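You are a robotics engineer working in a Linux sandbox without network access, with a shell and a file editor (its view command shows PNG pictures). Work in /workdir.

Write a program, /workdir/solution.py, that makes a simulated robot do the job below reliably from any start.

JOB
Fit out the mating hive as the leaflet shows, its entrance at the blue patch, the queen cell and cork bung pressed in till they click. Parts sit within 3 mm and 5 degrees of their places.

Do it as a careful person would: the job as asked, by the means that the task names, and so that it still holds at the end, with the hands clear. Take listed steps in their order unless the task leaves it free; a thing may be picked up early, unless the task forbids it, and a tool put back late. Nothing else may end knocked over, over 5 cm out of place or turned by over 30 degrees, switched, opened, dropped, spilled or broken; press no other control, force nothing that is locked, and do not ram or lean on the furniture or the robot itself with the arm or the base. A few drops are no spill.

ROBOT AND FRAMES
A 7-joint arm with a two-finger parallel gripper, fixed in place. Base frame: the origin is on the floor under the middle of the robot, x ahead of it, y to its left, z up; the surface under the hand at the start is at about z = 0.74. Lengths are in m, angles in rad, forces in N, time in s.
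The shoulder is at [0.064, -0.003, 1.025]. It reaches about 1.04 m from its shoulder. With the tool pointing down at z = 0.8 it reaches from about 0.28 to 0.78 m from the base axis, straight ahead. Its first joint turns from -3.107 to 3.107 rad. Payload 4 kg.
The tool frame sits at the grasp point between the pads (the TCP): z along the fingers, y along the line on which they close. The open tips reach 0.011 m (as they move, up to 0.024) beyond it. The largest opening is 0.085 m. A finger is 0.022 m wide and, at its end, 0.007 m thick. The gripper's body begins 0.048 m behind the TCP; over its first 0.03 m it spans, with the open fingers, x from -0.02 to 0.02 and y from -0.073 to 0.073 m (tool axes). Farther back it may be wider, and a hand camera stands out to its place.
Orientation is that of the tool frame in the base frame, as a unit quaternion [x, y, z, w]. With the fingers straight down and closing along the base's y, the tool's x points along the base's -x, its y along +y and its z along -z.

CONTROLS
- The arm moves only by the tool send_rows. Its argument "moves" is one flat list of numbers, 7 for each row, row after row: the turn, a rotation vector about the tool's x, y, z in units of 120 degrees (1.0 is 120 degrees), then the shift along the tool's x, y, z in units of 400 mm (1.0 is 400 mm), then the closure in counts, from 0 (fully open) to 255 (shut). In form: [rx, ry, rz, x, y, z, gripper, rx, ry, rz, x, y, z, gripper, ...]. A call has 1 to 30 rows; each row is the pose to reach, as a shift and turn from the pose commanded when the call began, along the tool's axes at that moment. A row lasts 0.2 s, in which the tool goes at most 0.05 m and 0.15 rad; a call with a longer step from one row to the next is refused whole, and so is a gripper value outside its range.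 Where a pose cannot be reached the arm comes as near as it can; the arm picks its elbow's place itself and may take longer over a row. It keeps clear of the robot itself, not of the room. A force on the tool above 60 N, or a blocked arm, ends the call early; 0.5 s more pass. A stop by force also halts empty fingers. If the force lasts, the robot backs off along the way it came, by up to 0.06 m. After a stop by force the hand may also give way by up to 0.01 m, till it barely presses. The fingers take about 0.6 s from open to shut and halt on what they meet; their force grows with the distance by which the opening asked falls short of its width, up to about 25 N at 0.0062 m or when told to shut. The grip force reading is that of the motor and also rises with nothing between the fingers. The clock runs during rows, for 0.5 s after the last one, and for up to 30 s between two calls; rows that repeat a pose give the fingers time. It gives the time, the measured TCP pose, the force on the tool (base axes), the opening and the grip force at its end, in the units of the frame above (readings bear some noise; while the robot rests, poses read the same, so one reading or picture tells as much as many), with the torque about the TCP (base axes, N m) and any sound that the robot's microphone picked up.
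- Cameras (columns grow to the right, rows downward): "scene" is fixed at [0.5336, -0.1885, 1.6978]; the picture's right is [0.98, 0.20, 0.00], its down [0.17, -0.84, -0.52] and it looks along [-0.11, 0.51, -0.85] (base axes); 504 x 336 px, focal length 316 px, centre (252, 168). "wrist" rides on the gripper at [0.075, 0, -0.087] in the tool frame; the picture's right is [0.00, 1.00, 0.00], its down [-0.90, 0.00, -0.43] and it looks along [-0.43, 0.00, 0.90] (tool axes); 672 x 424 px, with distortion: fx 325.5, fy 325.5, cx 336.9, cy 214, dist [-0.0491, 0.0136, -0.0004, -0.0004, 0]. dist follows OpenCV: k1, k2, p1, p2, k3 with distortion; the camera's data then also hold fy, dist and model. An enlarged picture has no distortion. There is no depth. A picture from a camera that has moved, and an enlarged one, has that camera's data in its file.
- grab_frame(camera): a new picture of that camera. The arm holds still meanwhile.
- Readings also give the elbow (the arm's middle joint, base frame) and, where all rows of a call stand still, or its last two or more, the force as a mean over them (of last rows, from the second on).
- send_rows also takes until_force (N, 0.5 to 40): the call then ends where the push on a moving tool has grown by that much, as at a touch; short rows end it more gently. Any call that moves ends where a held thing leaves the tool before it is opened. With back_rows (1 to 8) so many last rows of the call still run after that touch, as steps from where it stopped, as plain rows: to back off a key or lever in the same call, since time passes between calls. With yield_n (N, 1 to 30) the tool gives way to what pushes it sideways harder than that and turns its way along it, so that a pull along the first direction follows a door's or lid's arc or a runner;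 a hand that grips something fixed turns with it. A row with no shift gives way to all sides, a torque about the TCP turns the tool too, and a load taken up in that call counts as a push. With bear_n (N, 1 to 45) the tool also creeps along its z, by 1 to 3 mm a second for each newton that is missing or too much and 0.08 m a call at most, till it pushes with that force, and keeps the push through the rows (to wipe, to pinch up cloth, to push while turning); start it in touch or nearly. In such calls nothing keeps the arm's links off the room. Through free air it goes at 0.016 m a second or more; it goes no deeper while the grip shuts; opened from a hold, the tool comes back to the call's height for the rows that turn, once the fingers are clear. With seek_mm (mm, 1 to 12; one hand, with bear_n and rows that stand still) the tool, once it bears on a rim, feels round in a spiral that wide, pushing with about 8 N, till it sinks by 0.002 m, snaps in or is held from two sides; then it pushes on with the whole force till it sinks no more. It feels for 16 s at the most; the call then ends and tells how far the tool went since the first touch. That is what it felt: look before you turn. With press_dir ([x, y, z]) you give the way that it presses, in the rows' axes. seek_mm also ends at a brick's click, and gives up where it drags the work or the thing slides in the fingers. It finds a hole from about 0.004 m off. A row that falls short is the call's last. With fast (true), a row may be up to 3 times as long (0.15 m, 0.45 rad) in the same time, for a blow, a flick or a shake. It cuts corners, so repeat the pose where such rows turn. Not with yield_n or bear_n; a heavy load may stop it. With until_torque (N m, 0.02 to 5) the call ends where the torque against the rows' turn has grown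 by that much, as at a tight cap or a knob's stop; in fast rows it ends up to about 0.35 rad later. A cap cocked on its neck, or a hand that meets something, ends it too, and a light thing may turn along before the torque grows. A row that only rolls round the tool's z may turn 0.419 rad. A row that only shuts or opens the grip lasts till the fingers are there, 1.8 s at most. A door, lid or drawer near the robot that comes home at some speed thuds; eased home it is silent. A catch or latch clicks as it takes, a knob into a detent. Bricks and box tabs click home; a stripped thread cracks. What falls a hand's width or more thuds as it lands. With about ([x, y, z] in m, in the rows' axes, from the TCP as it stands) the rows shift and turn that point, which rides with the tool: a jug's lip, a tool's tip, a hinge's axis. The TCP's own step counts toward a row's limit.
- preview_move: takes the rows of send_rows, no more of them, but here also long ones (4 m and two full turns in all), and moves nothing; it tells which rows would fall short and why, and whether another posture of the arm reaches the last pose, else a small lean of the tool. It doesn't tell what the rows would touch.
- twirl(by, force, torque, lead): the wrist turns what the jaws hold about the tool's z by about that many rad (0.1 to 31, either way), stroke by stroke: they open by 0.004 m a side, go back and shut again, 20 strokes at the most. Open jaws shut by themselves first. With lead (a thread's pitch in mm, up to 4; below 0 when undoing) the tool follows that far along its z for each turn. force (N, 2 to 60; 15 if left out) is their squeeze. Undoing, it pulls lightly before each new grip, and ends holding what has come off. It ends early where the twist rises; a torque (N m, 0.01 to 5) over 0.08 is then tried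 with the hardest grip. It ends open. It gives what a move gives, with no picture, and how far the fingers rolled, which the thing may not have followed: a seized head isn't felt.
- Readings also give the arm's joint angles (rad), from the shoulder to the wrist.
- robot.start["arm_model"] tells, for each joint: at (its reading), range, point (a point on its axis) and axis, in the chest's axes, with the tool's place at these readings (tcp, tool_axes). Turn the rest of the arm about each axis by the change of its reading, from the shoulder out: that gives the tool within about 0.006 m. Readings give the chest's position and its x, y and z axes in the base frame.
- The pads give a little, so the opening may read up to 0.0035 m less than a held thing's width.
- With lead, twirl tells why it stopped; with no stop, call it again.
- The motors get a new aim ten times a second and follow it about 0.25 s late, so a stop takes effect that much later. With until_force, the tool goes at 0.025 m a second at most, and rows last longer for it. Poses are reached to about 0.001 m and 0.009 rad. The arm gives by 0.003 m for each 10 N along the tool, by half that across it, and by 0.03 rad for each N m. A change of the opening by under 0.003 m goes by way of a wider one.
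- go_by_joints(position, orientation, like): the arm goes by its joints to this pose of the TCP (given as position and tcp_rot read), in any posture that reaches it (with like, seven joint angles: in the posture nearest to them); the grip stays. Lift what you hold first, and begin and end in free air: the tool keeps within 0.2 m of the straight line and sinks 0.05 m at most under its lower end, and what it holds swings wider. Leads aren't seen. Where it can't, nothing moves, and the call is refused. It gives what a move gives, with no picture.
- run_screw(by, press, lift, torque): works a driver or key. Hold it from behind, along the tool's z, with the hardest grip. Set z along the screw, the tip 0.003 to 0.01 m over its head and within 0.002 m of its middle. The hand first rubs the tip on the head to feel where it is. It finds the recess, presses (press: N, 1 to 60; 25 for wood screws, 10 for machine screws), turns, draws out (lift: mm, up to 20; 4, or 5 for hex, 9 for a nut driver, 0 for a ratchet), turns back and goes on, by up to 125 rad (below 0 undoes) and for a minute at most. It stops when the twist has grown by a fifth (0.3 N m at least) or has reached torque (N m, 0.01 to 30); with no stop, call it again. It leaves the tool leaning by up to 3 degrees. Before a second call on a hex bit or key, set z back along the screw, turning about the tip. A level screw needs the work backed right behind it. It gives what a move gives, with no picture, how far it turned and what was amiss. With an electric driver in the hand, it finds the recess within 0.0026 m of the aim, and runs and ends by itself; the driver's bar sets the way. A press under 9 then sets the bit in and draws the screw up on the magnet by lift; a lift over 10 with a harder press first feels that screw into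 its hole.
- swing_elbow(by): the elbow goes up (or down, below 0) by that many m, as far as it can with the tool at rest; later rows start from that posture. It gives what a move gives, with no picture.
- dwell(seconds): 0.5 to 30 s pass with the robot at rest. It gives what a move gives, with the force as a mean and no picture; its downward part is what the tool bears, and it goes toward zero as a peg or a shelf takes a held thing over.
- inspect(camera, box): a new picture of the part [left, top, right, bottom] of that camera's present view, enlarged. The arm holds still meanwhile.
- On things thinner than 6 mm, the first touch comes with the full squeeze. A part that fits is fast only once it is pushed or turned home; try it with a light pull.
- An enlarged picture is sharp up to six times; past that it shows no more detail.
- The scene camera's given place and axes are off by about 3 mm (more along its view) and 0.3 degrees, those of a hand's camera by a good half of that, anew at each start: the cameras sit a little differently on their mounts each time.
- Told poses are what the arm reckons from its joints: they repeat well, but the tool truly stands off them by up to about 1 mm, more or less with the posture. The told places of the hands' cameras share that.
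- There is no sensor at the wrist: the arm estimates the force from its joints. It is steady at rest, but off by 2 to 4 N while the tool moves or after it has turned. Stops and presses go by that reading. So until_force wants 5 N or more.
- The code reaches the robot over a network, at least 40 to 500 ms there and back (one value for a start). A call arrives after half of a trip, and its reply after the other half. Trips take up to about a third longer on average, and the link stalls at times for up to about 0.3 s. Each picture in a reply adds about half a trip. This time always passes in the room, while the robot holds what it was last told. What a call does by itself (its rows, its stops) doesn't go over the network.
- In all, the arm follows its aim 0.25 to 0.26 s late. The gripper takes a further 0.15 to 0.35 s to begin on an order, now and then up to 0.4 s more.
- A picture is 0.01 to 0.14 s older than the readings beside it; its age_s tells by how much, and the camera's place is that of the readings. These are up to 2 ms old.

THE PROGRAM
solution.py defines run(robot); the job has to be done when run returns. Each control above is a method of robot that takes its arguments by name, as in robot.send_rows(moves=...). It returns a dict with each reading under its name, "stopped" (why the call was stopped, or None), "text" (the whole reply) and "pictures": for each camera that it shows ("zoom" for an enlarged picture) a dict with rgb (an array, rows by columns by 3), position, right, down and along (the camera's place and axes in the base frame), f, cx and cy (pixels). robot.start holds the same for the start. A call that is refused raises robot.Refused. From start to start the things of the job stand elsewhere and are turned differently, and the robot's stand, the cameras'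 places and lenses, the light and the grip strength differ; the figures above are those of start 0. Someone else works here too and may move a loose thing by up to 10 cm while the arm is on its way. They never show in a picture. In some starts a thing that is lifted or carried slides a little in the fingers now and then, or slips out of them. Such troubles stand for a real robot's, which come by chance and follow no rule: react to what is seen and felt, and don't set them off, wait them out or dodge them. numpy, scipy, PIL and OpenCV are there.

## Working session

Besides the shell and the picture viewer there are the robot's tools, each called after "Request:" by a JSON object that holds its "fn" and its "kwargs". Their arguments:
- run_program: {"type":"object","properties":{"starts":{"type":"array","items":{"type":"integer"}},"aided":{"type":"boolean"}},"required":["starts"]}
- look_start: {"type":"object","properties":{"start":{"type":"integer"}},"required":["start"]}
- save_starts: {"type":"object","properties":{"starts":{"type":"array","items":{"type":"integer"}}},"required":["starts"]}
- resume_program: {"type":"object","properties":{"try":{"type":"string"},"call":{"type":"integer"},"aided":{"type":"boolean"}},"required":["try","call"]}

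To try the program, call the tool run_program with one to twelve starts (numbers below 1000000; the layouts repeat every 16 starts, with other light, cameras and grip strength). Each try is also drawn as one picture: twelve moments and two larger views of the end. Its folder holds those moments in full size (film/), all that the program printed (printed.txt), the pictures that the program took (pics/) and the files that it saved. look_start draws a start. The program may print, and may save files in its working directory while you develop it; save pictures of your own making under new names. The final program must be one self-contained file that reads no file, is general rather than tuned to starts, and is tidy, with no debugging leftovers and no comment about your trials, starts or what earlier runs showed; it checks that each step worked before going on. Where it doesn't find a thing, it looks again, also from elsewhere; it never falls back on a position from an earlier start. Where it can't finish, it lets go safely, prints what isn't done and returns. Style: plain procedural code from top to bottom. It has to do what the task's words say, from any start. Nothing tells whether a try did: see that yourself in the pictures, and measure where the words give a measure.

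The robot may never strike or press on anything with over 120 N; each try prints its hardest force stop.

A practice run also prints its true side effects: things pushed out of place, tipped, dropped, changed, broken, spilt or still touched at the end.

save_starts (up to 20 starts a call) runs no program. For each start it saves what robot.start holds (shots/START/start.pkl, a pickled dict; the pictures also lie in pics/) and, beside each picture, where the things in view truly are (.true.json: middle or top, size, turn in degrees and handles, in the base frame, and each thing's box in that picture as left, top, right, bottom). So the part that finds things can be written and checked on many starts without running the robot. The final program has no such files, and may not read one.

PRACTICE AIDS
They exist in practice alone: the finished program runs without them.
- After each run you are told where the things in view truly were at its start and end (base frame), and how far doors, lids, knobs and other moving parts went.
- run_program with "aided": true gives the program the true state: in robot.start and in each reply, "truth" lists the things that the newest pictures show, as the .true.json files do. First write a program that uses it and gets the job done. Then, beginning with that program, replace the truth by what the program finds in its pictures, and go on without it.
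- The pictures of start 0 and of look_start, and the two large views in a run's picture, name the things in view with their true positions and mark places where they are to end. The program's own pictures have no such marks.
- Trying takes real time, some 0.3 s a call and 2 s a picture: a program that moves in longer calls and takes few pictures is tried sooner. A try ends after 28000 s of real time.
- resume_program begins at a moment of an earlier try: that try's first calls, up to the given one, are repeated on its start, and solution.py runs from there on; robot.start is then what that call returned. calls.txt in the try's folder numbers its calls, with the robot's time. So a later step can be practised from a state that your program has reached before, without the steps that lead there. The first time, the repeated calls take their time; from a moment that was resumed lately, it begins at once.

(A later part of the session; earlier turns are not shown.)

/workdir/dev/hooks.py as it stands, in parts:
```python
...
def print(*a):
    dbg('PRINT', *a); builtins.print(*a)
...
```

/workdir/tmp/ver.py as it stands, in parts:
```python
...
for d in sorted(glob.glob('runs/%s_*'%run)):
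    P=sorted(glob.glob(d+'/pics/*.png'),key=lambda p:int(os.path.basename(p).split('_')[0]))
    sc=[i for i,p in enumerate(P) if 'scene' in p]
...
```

View /workdir/tmp/v_f5.png

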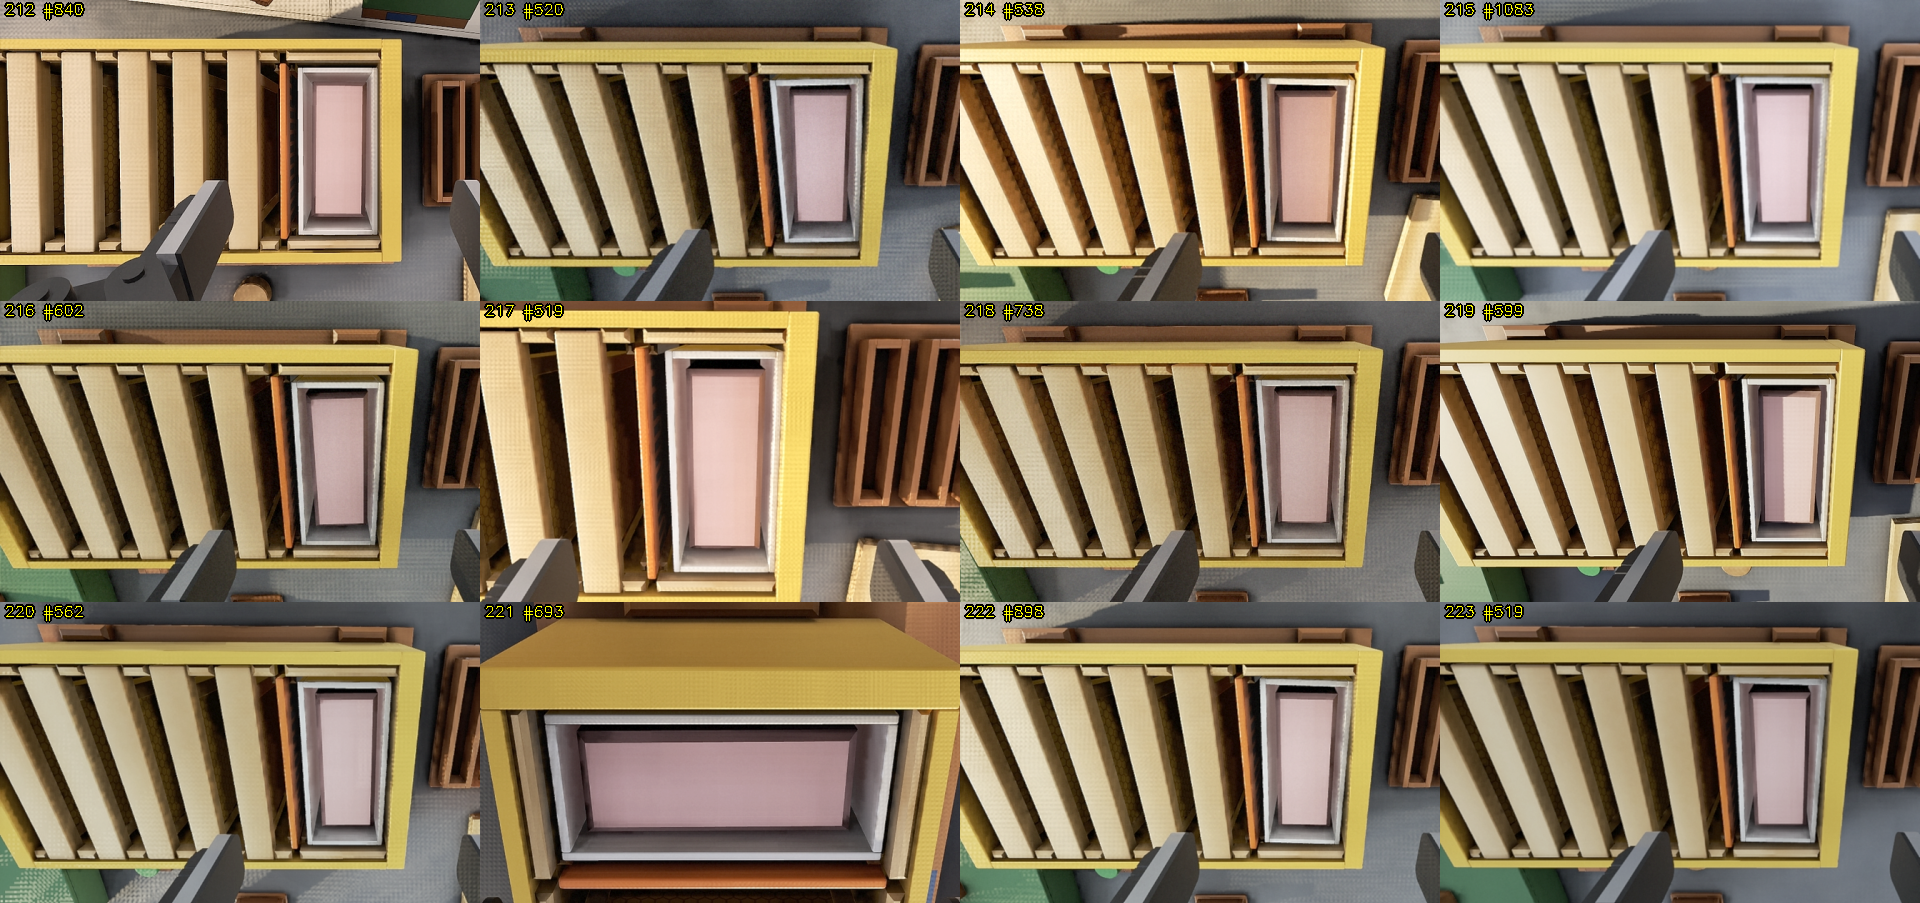

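View /workdir/tmp/v_bung.png

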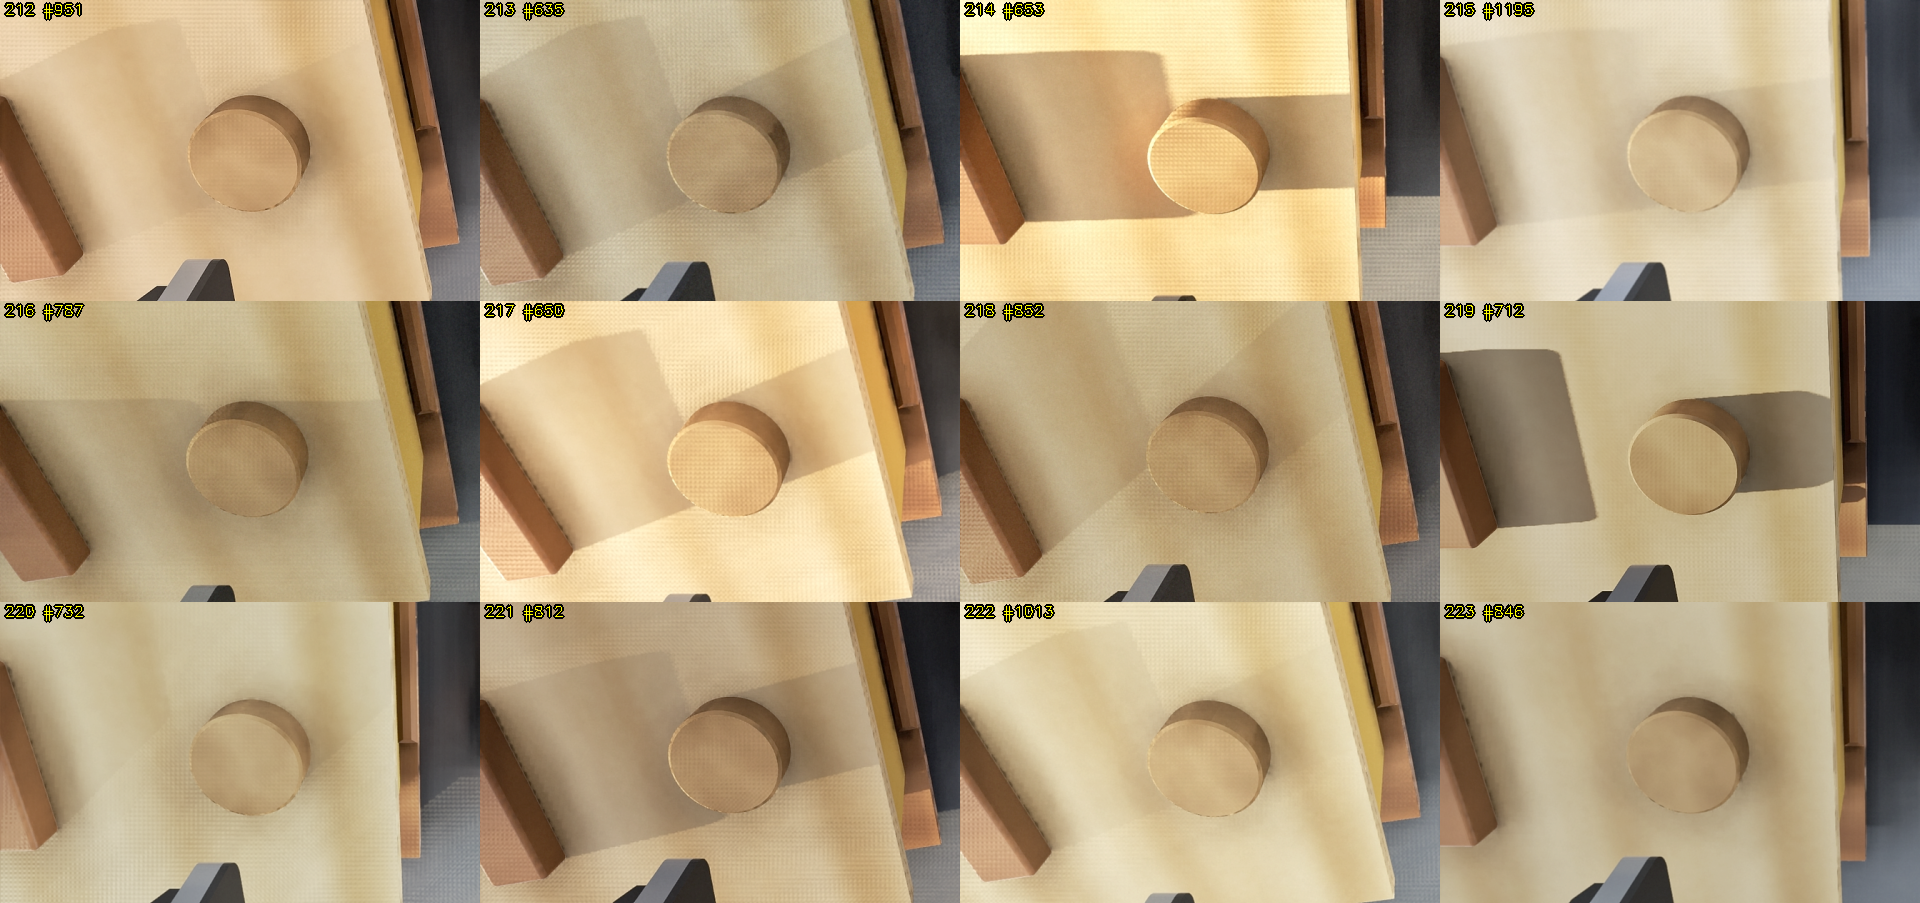

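View /workdir/tmp/v_cell.png

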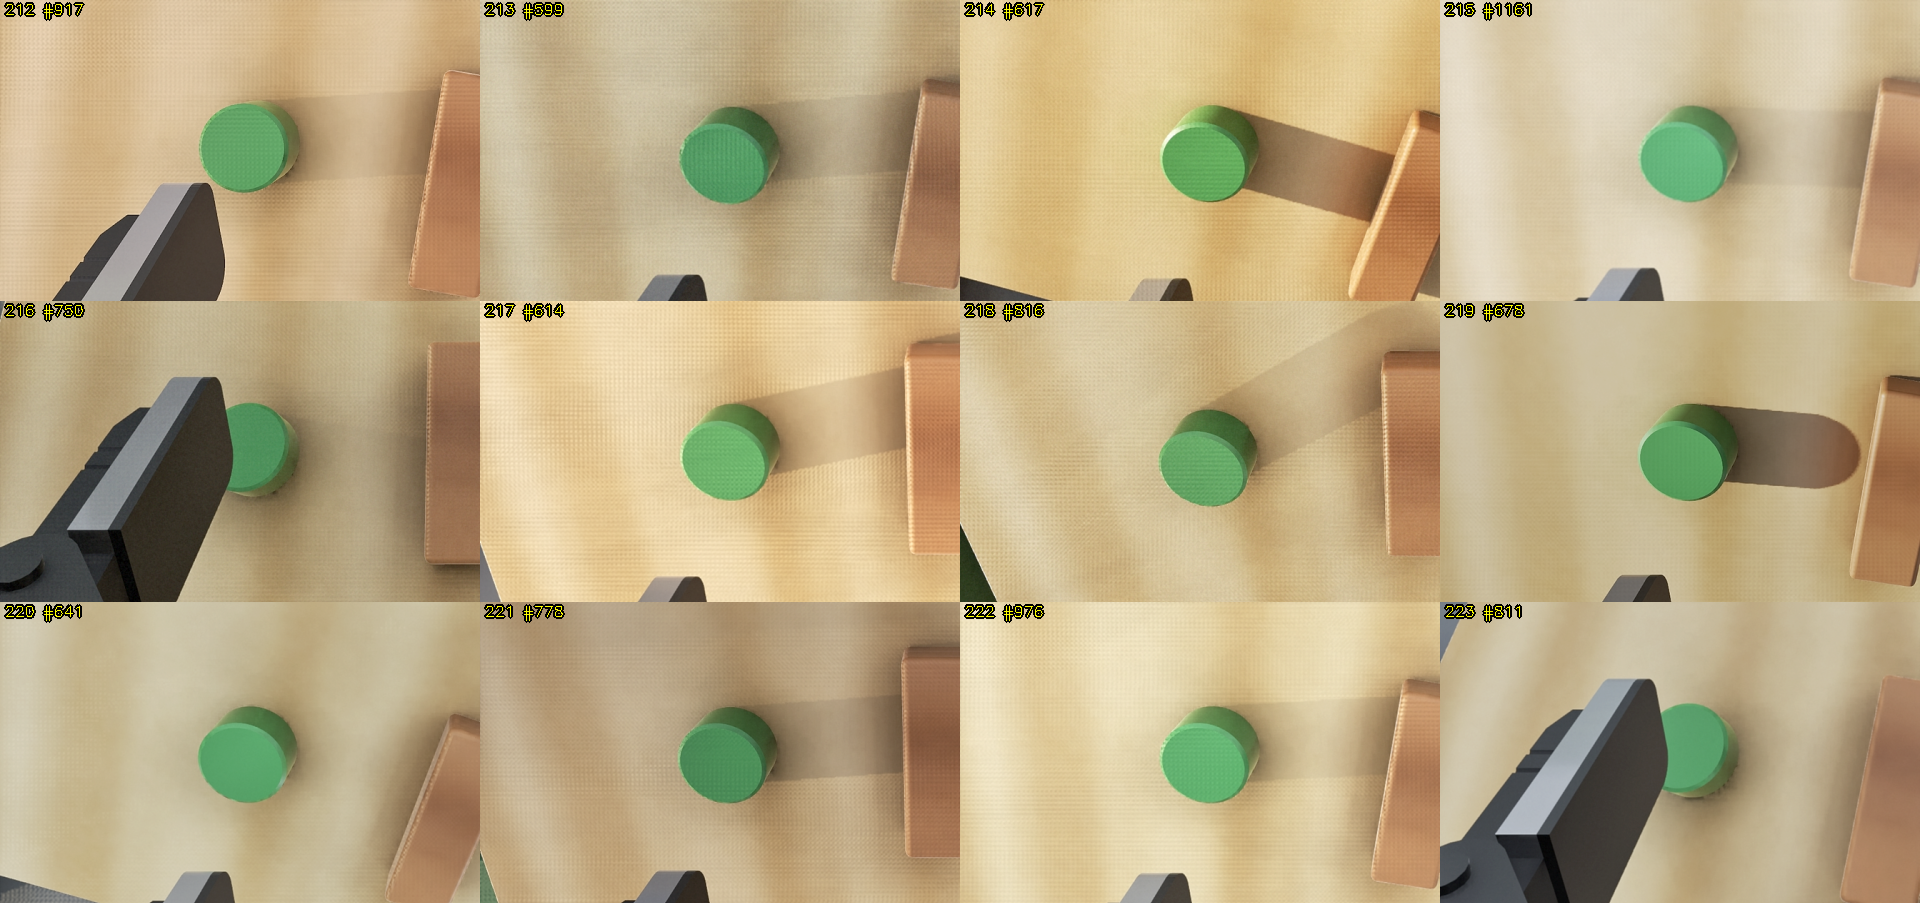

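View /workdir/tmp/v_gate.png

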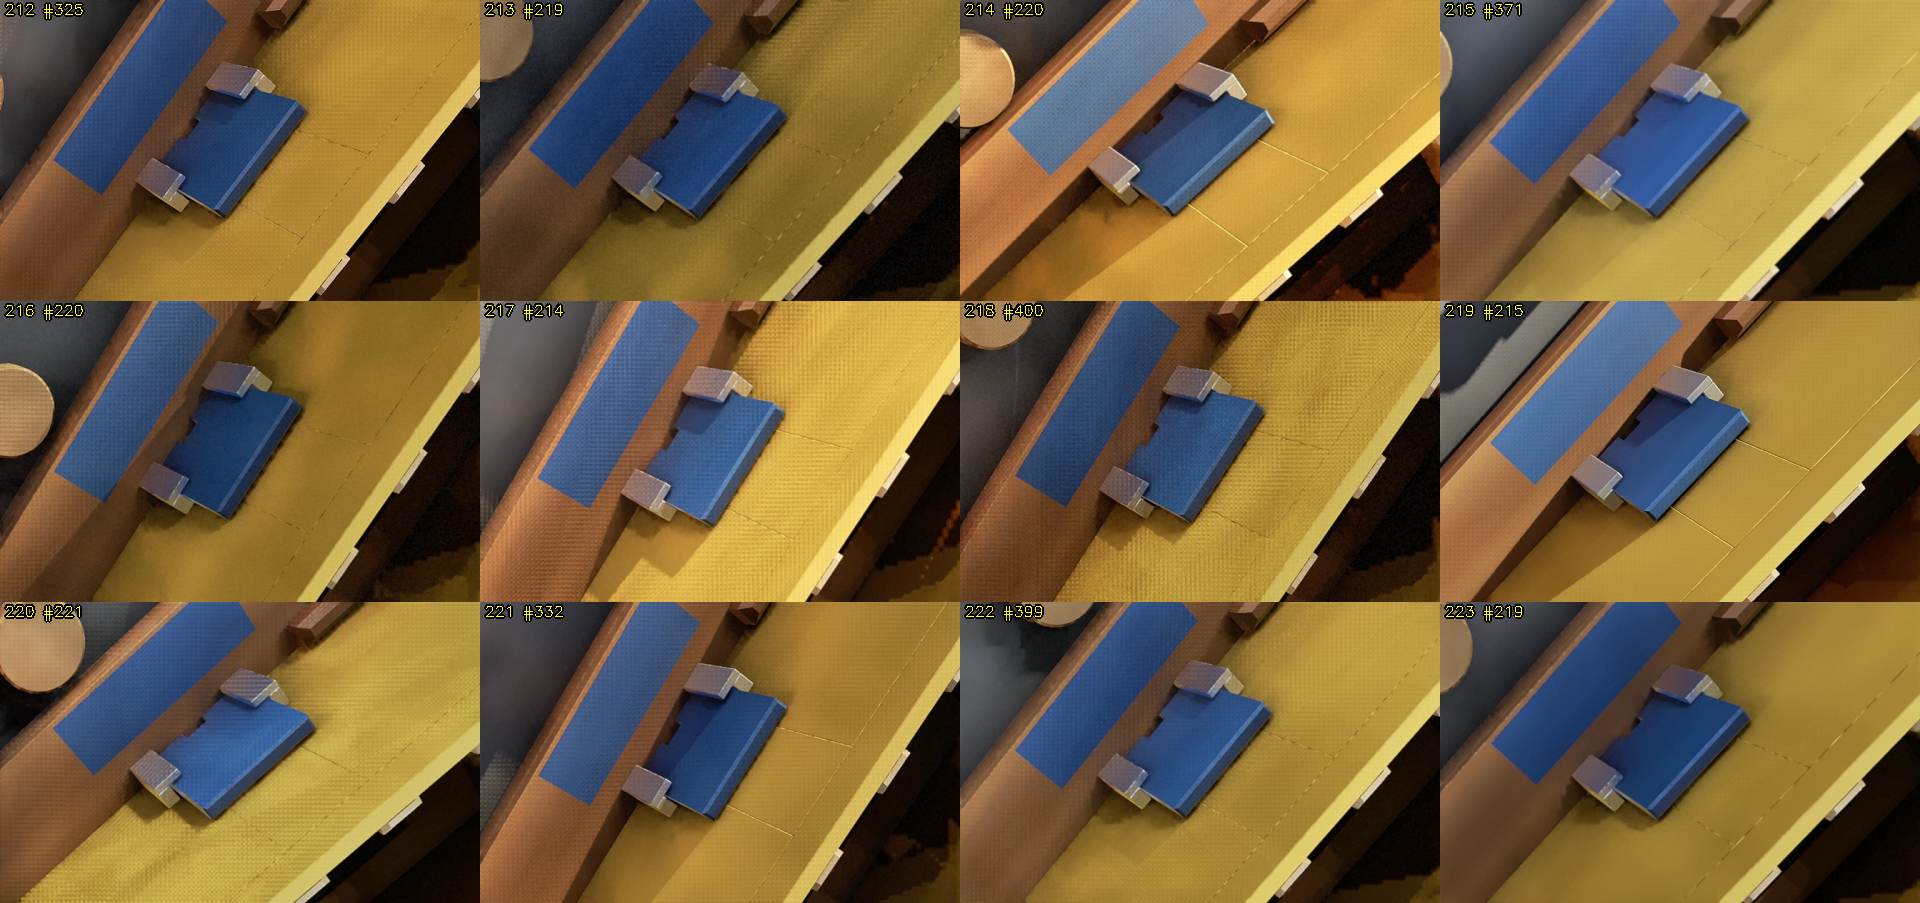

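View /workdir/tmp/v_grille.png

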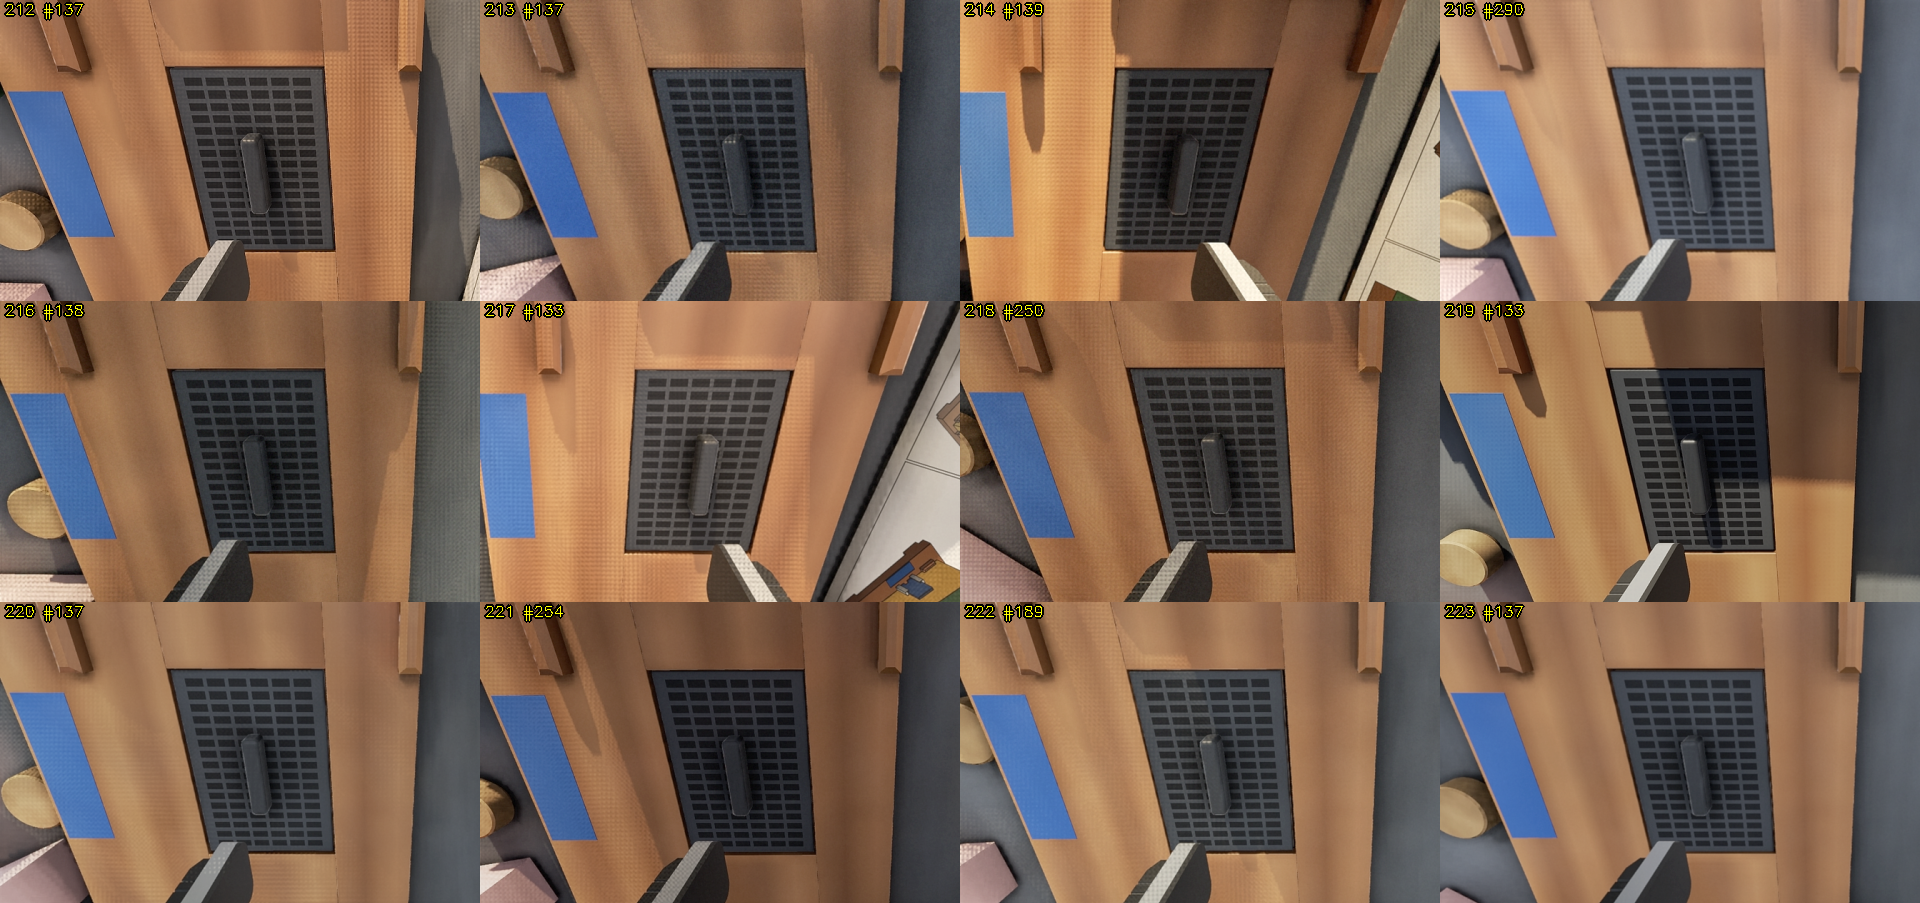

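```bash
cd /workdir; cat > tmp/step.py <<'E'
import sys,glob,cv2,numpy as np,os
run=sys.argv[1];n=int(sys.argv[2]);out=sys.argv[3]
N=['0','survey','grille','body','gate','excluder','tub','fondant','f1','f2','f3','f4','f5','crown','cell','bung','roof']
rows=[];w,h=1920//n,int(1920//n*.66)
for a in sys.argv[4:]:
    s,which,*off=a.split(':');d='runs/%s_start%s'%(run,s)
    P=sorted(glob.glob(d+'/pics/*.png'),key=lambda p:int(os.path.basename(p).split('_')[0]))
    sc=[i for i,p in enumerate(P) if 'scene' in p]+[len(P)]
    k=N.index(which);I=list(range(sc[k]+1,sc[k+1]))
    print(a,len(I))
    if off and off[0]=='all': I=[I[int(j)] for j in np.linspace(0,len(I)-1,min(n,len(I)))]
    else: o=int(off[0]) if off else 0;I=I[o:o+n]
    R=np.zeros((h,w*n,3),np.uint8)
    for j,i in enumerate(I):
        im=cv2.imread(P[i]);q=min(w/im.shape[1],h/im.shape[0]);im=cv2.resize(im,None,fx=q,fy=q,interpolation=cv2.INTER_AREA)[:h,:w]
        im=np.ascontiguousarray(((im/255.)**.8*255).astype(np.uint8))
        t=(a+' ' if j==0 else '')+os.path.basename(P[i]).split('_')[0];cv2.putText(im,t,(3,12),0,.42,(0,0,0),3);cv2.putText(im,t,(3,12),0,.42,(0,255,255),1)
        R[:im.shape[0],w*j:w*j+im.shape[1]]=im
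    rows.append(R)
cv2.imwrite(out,np.vstack(rows))
E
python3 tmp/step.py 046 9 tmp/a.png 212:body 212:f4 212:f5 212:roof 215:grille 215:f3 215:f5 216:tub 216:cell; python3 tmp/step.py 046 9 tmp/b.png 218:grille 218:gate 219:excluder 220:bung 221:grille 221:f5 222:grille 222:body 222:gate 222:f2 223:cell
```

```text
212:body 33
212:f4 39
212:f5 24
212:roof 20
215:grille 49
215:f3 108
215:f5 23
216:tub 21
216:cell 21
218:grille 35
218:gate 23
219:excluder 21
220:bung 21
221:grille 33
221:f5 13
222:grille 19
222:body 20
222:gate 23
222:f2 55
223:cell 55
```

View /workdir/tmp/a.png

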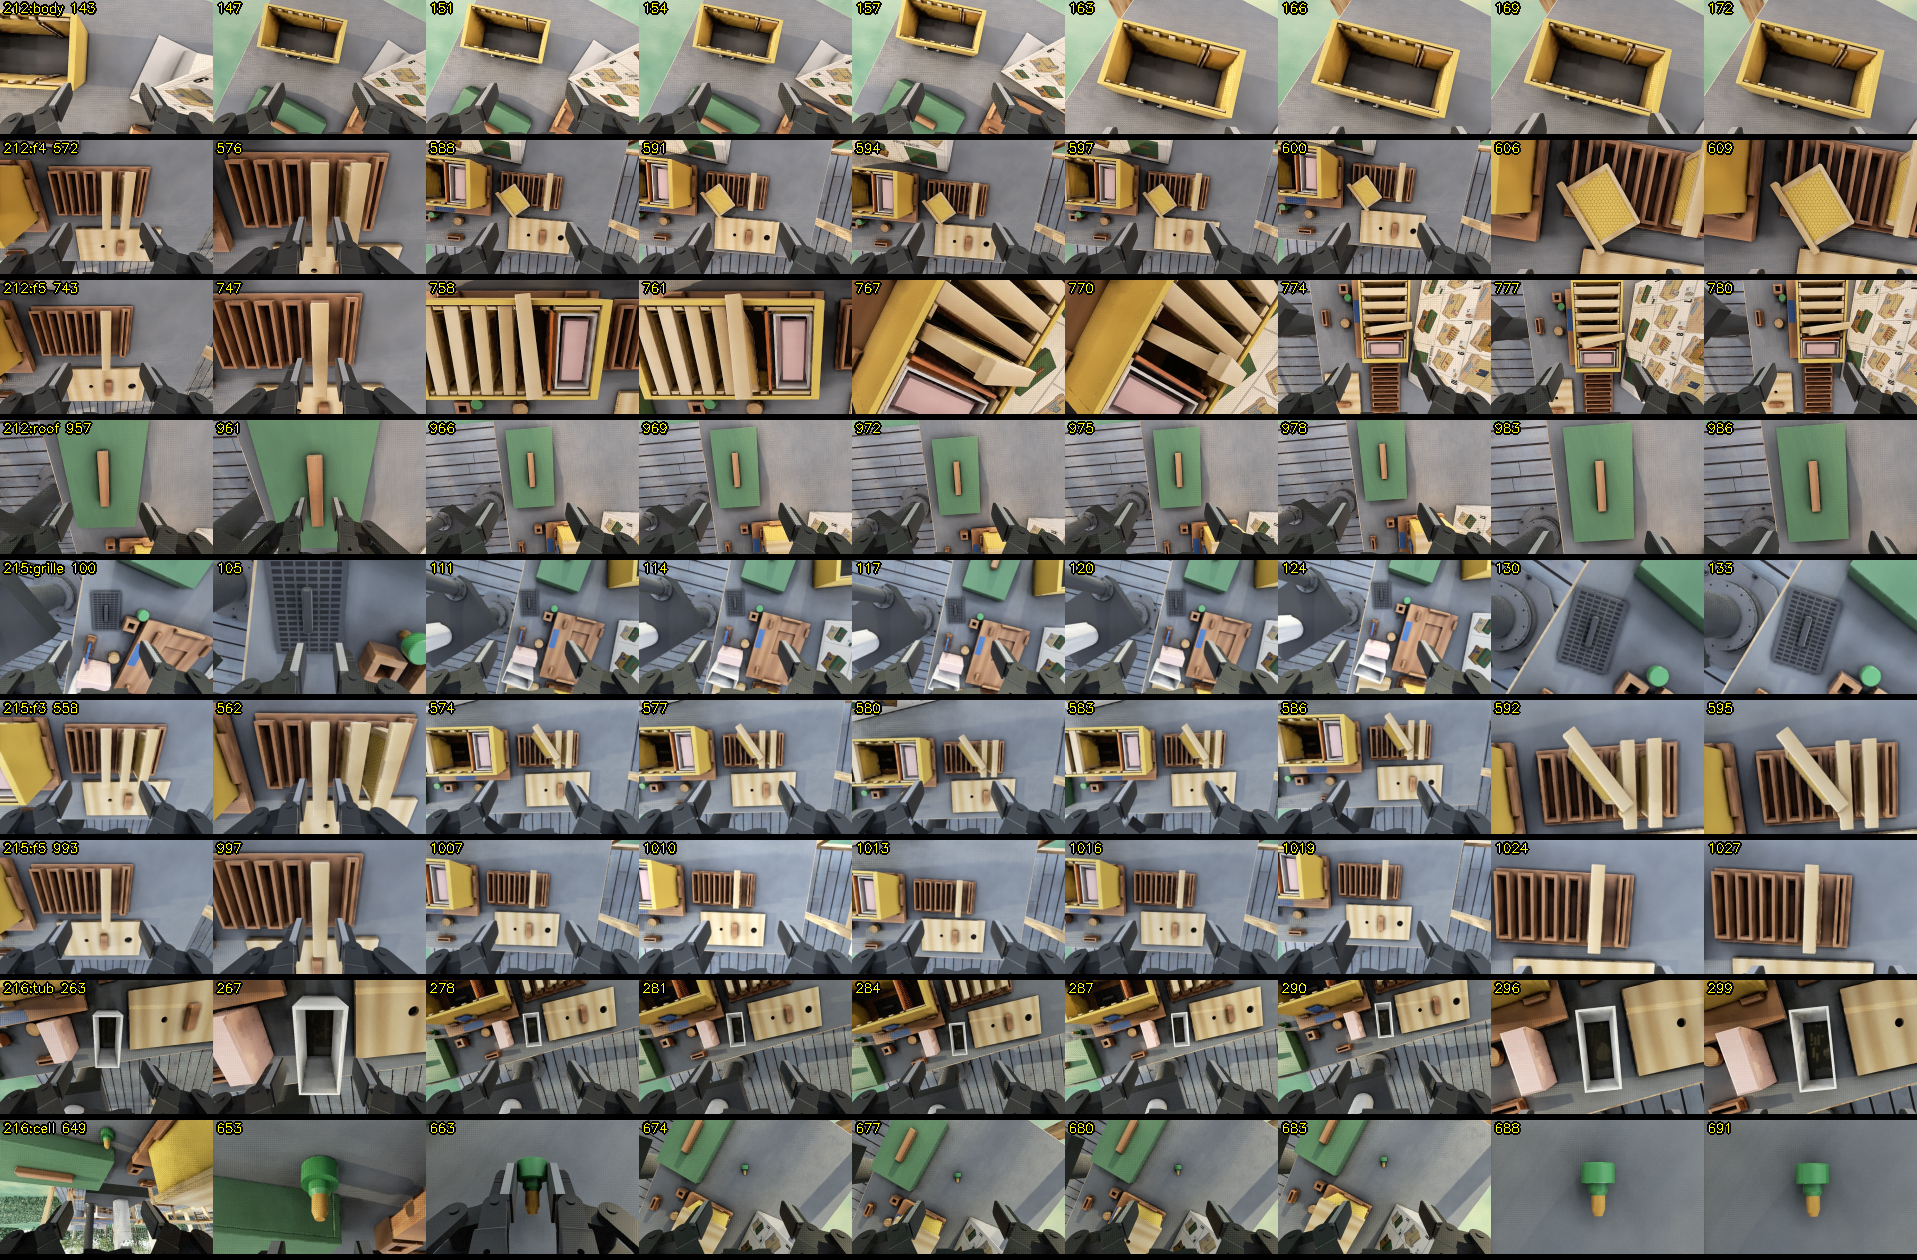

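View /workdir/tmp/b.png

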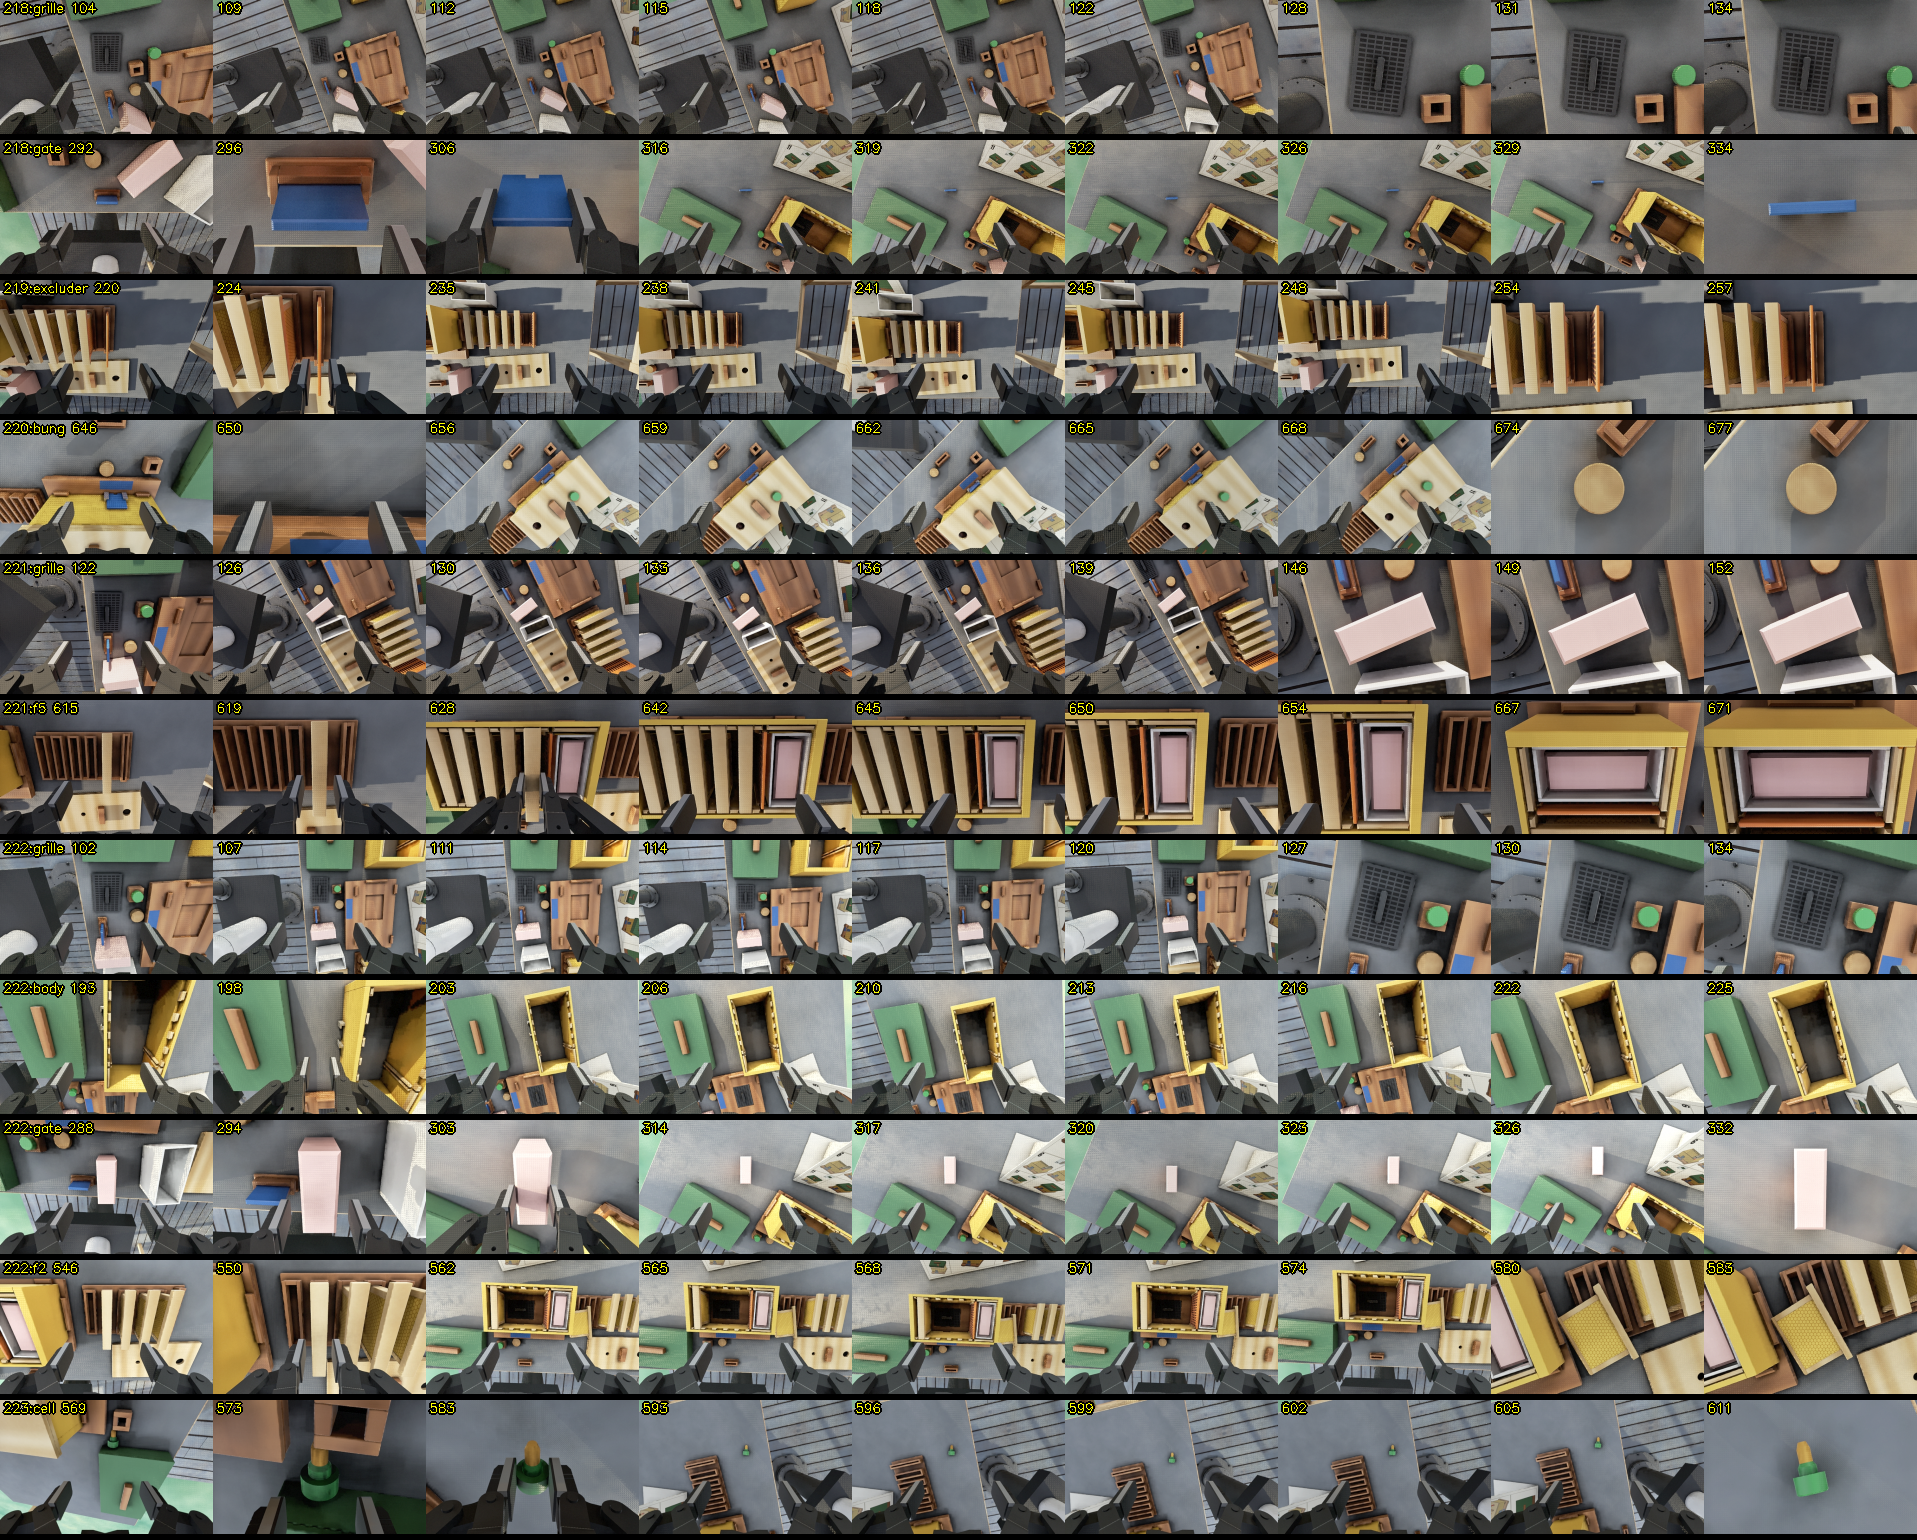

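```bash
cd /workdir; cmp solution.py bak/final_b.py && echo same
```

```text
same
```

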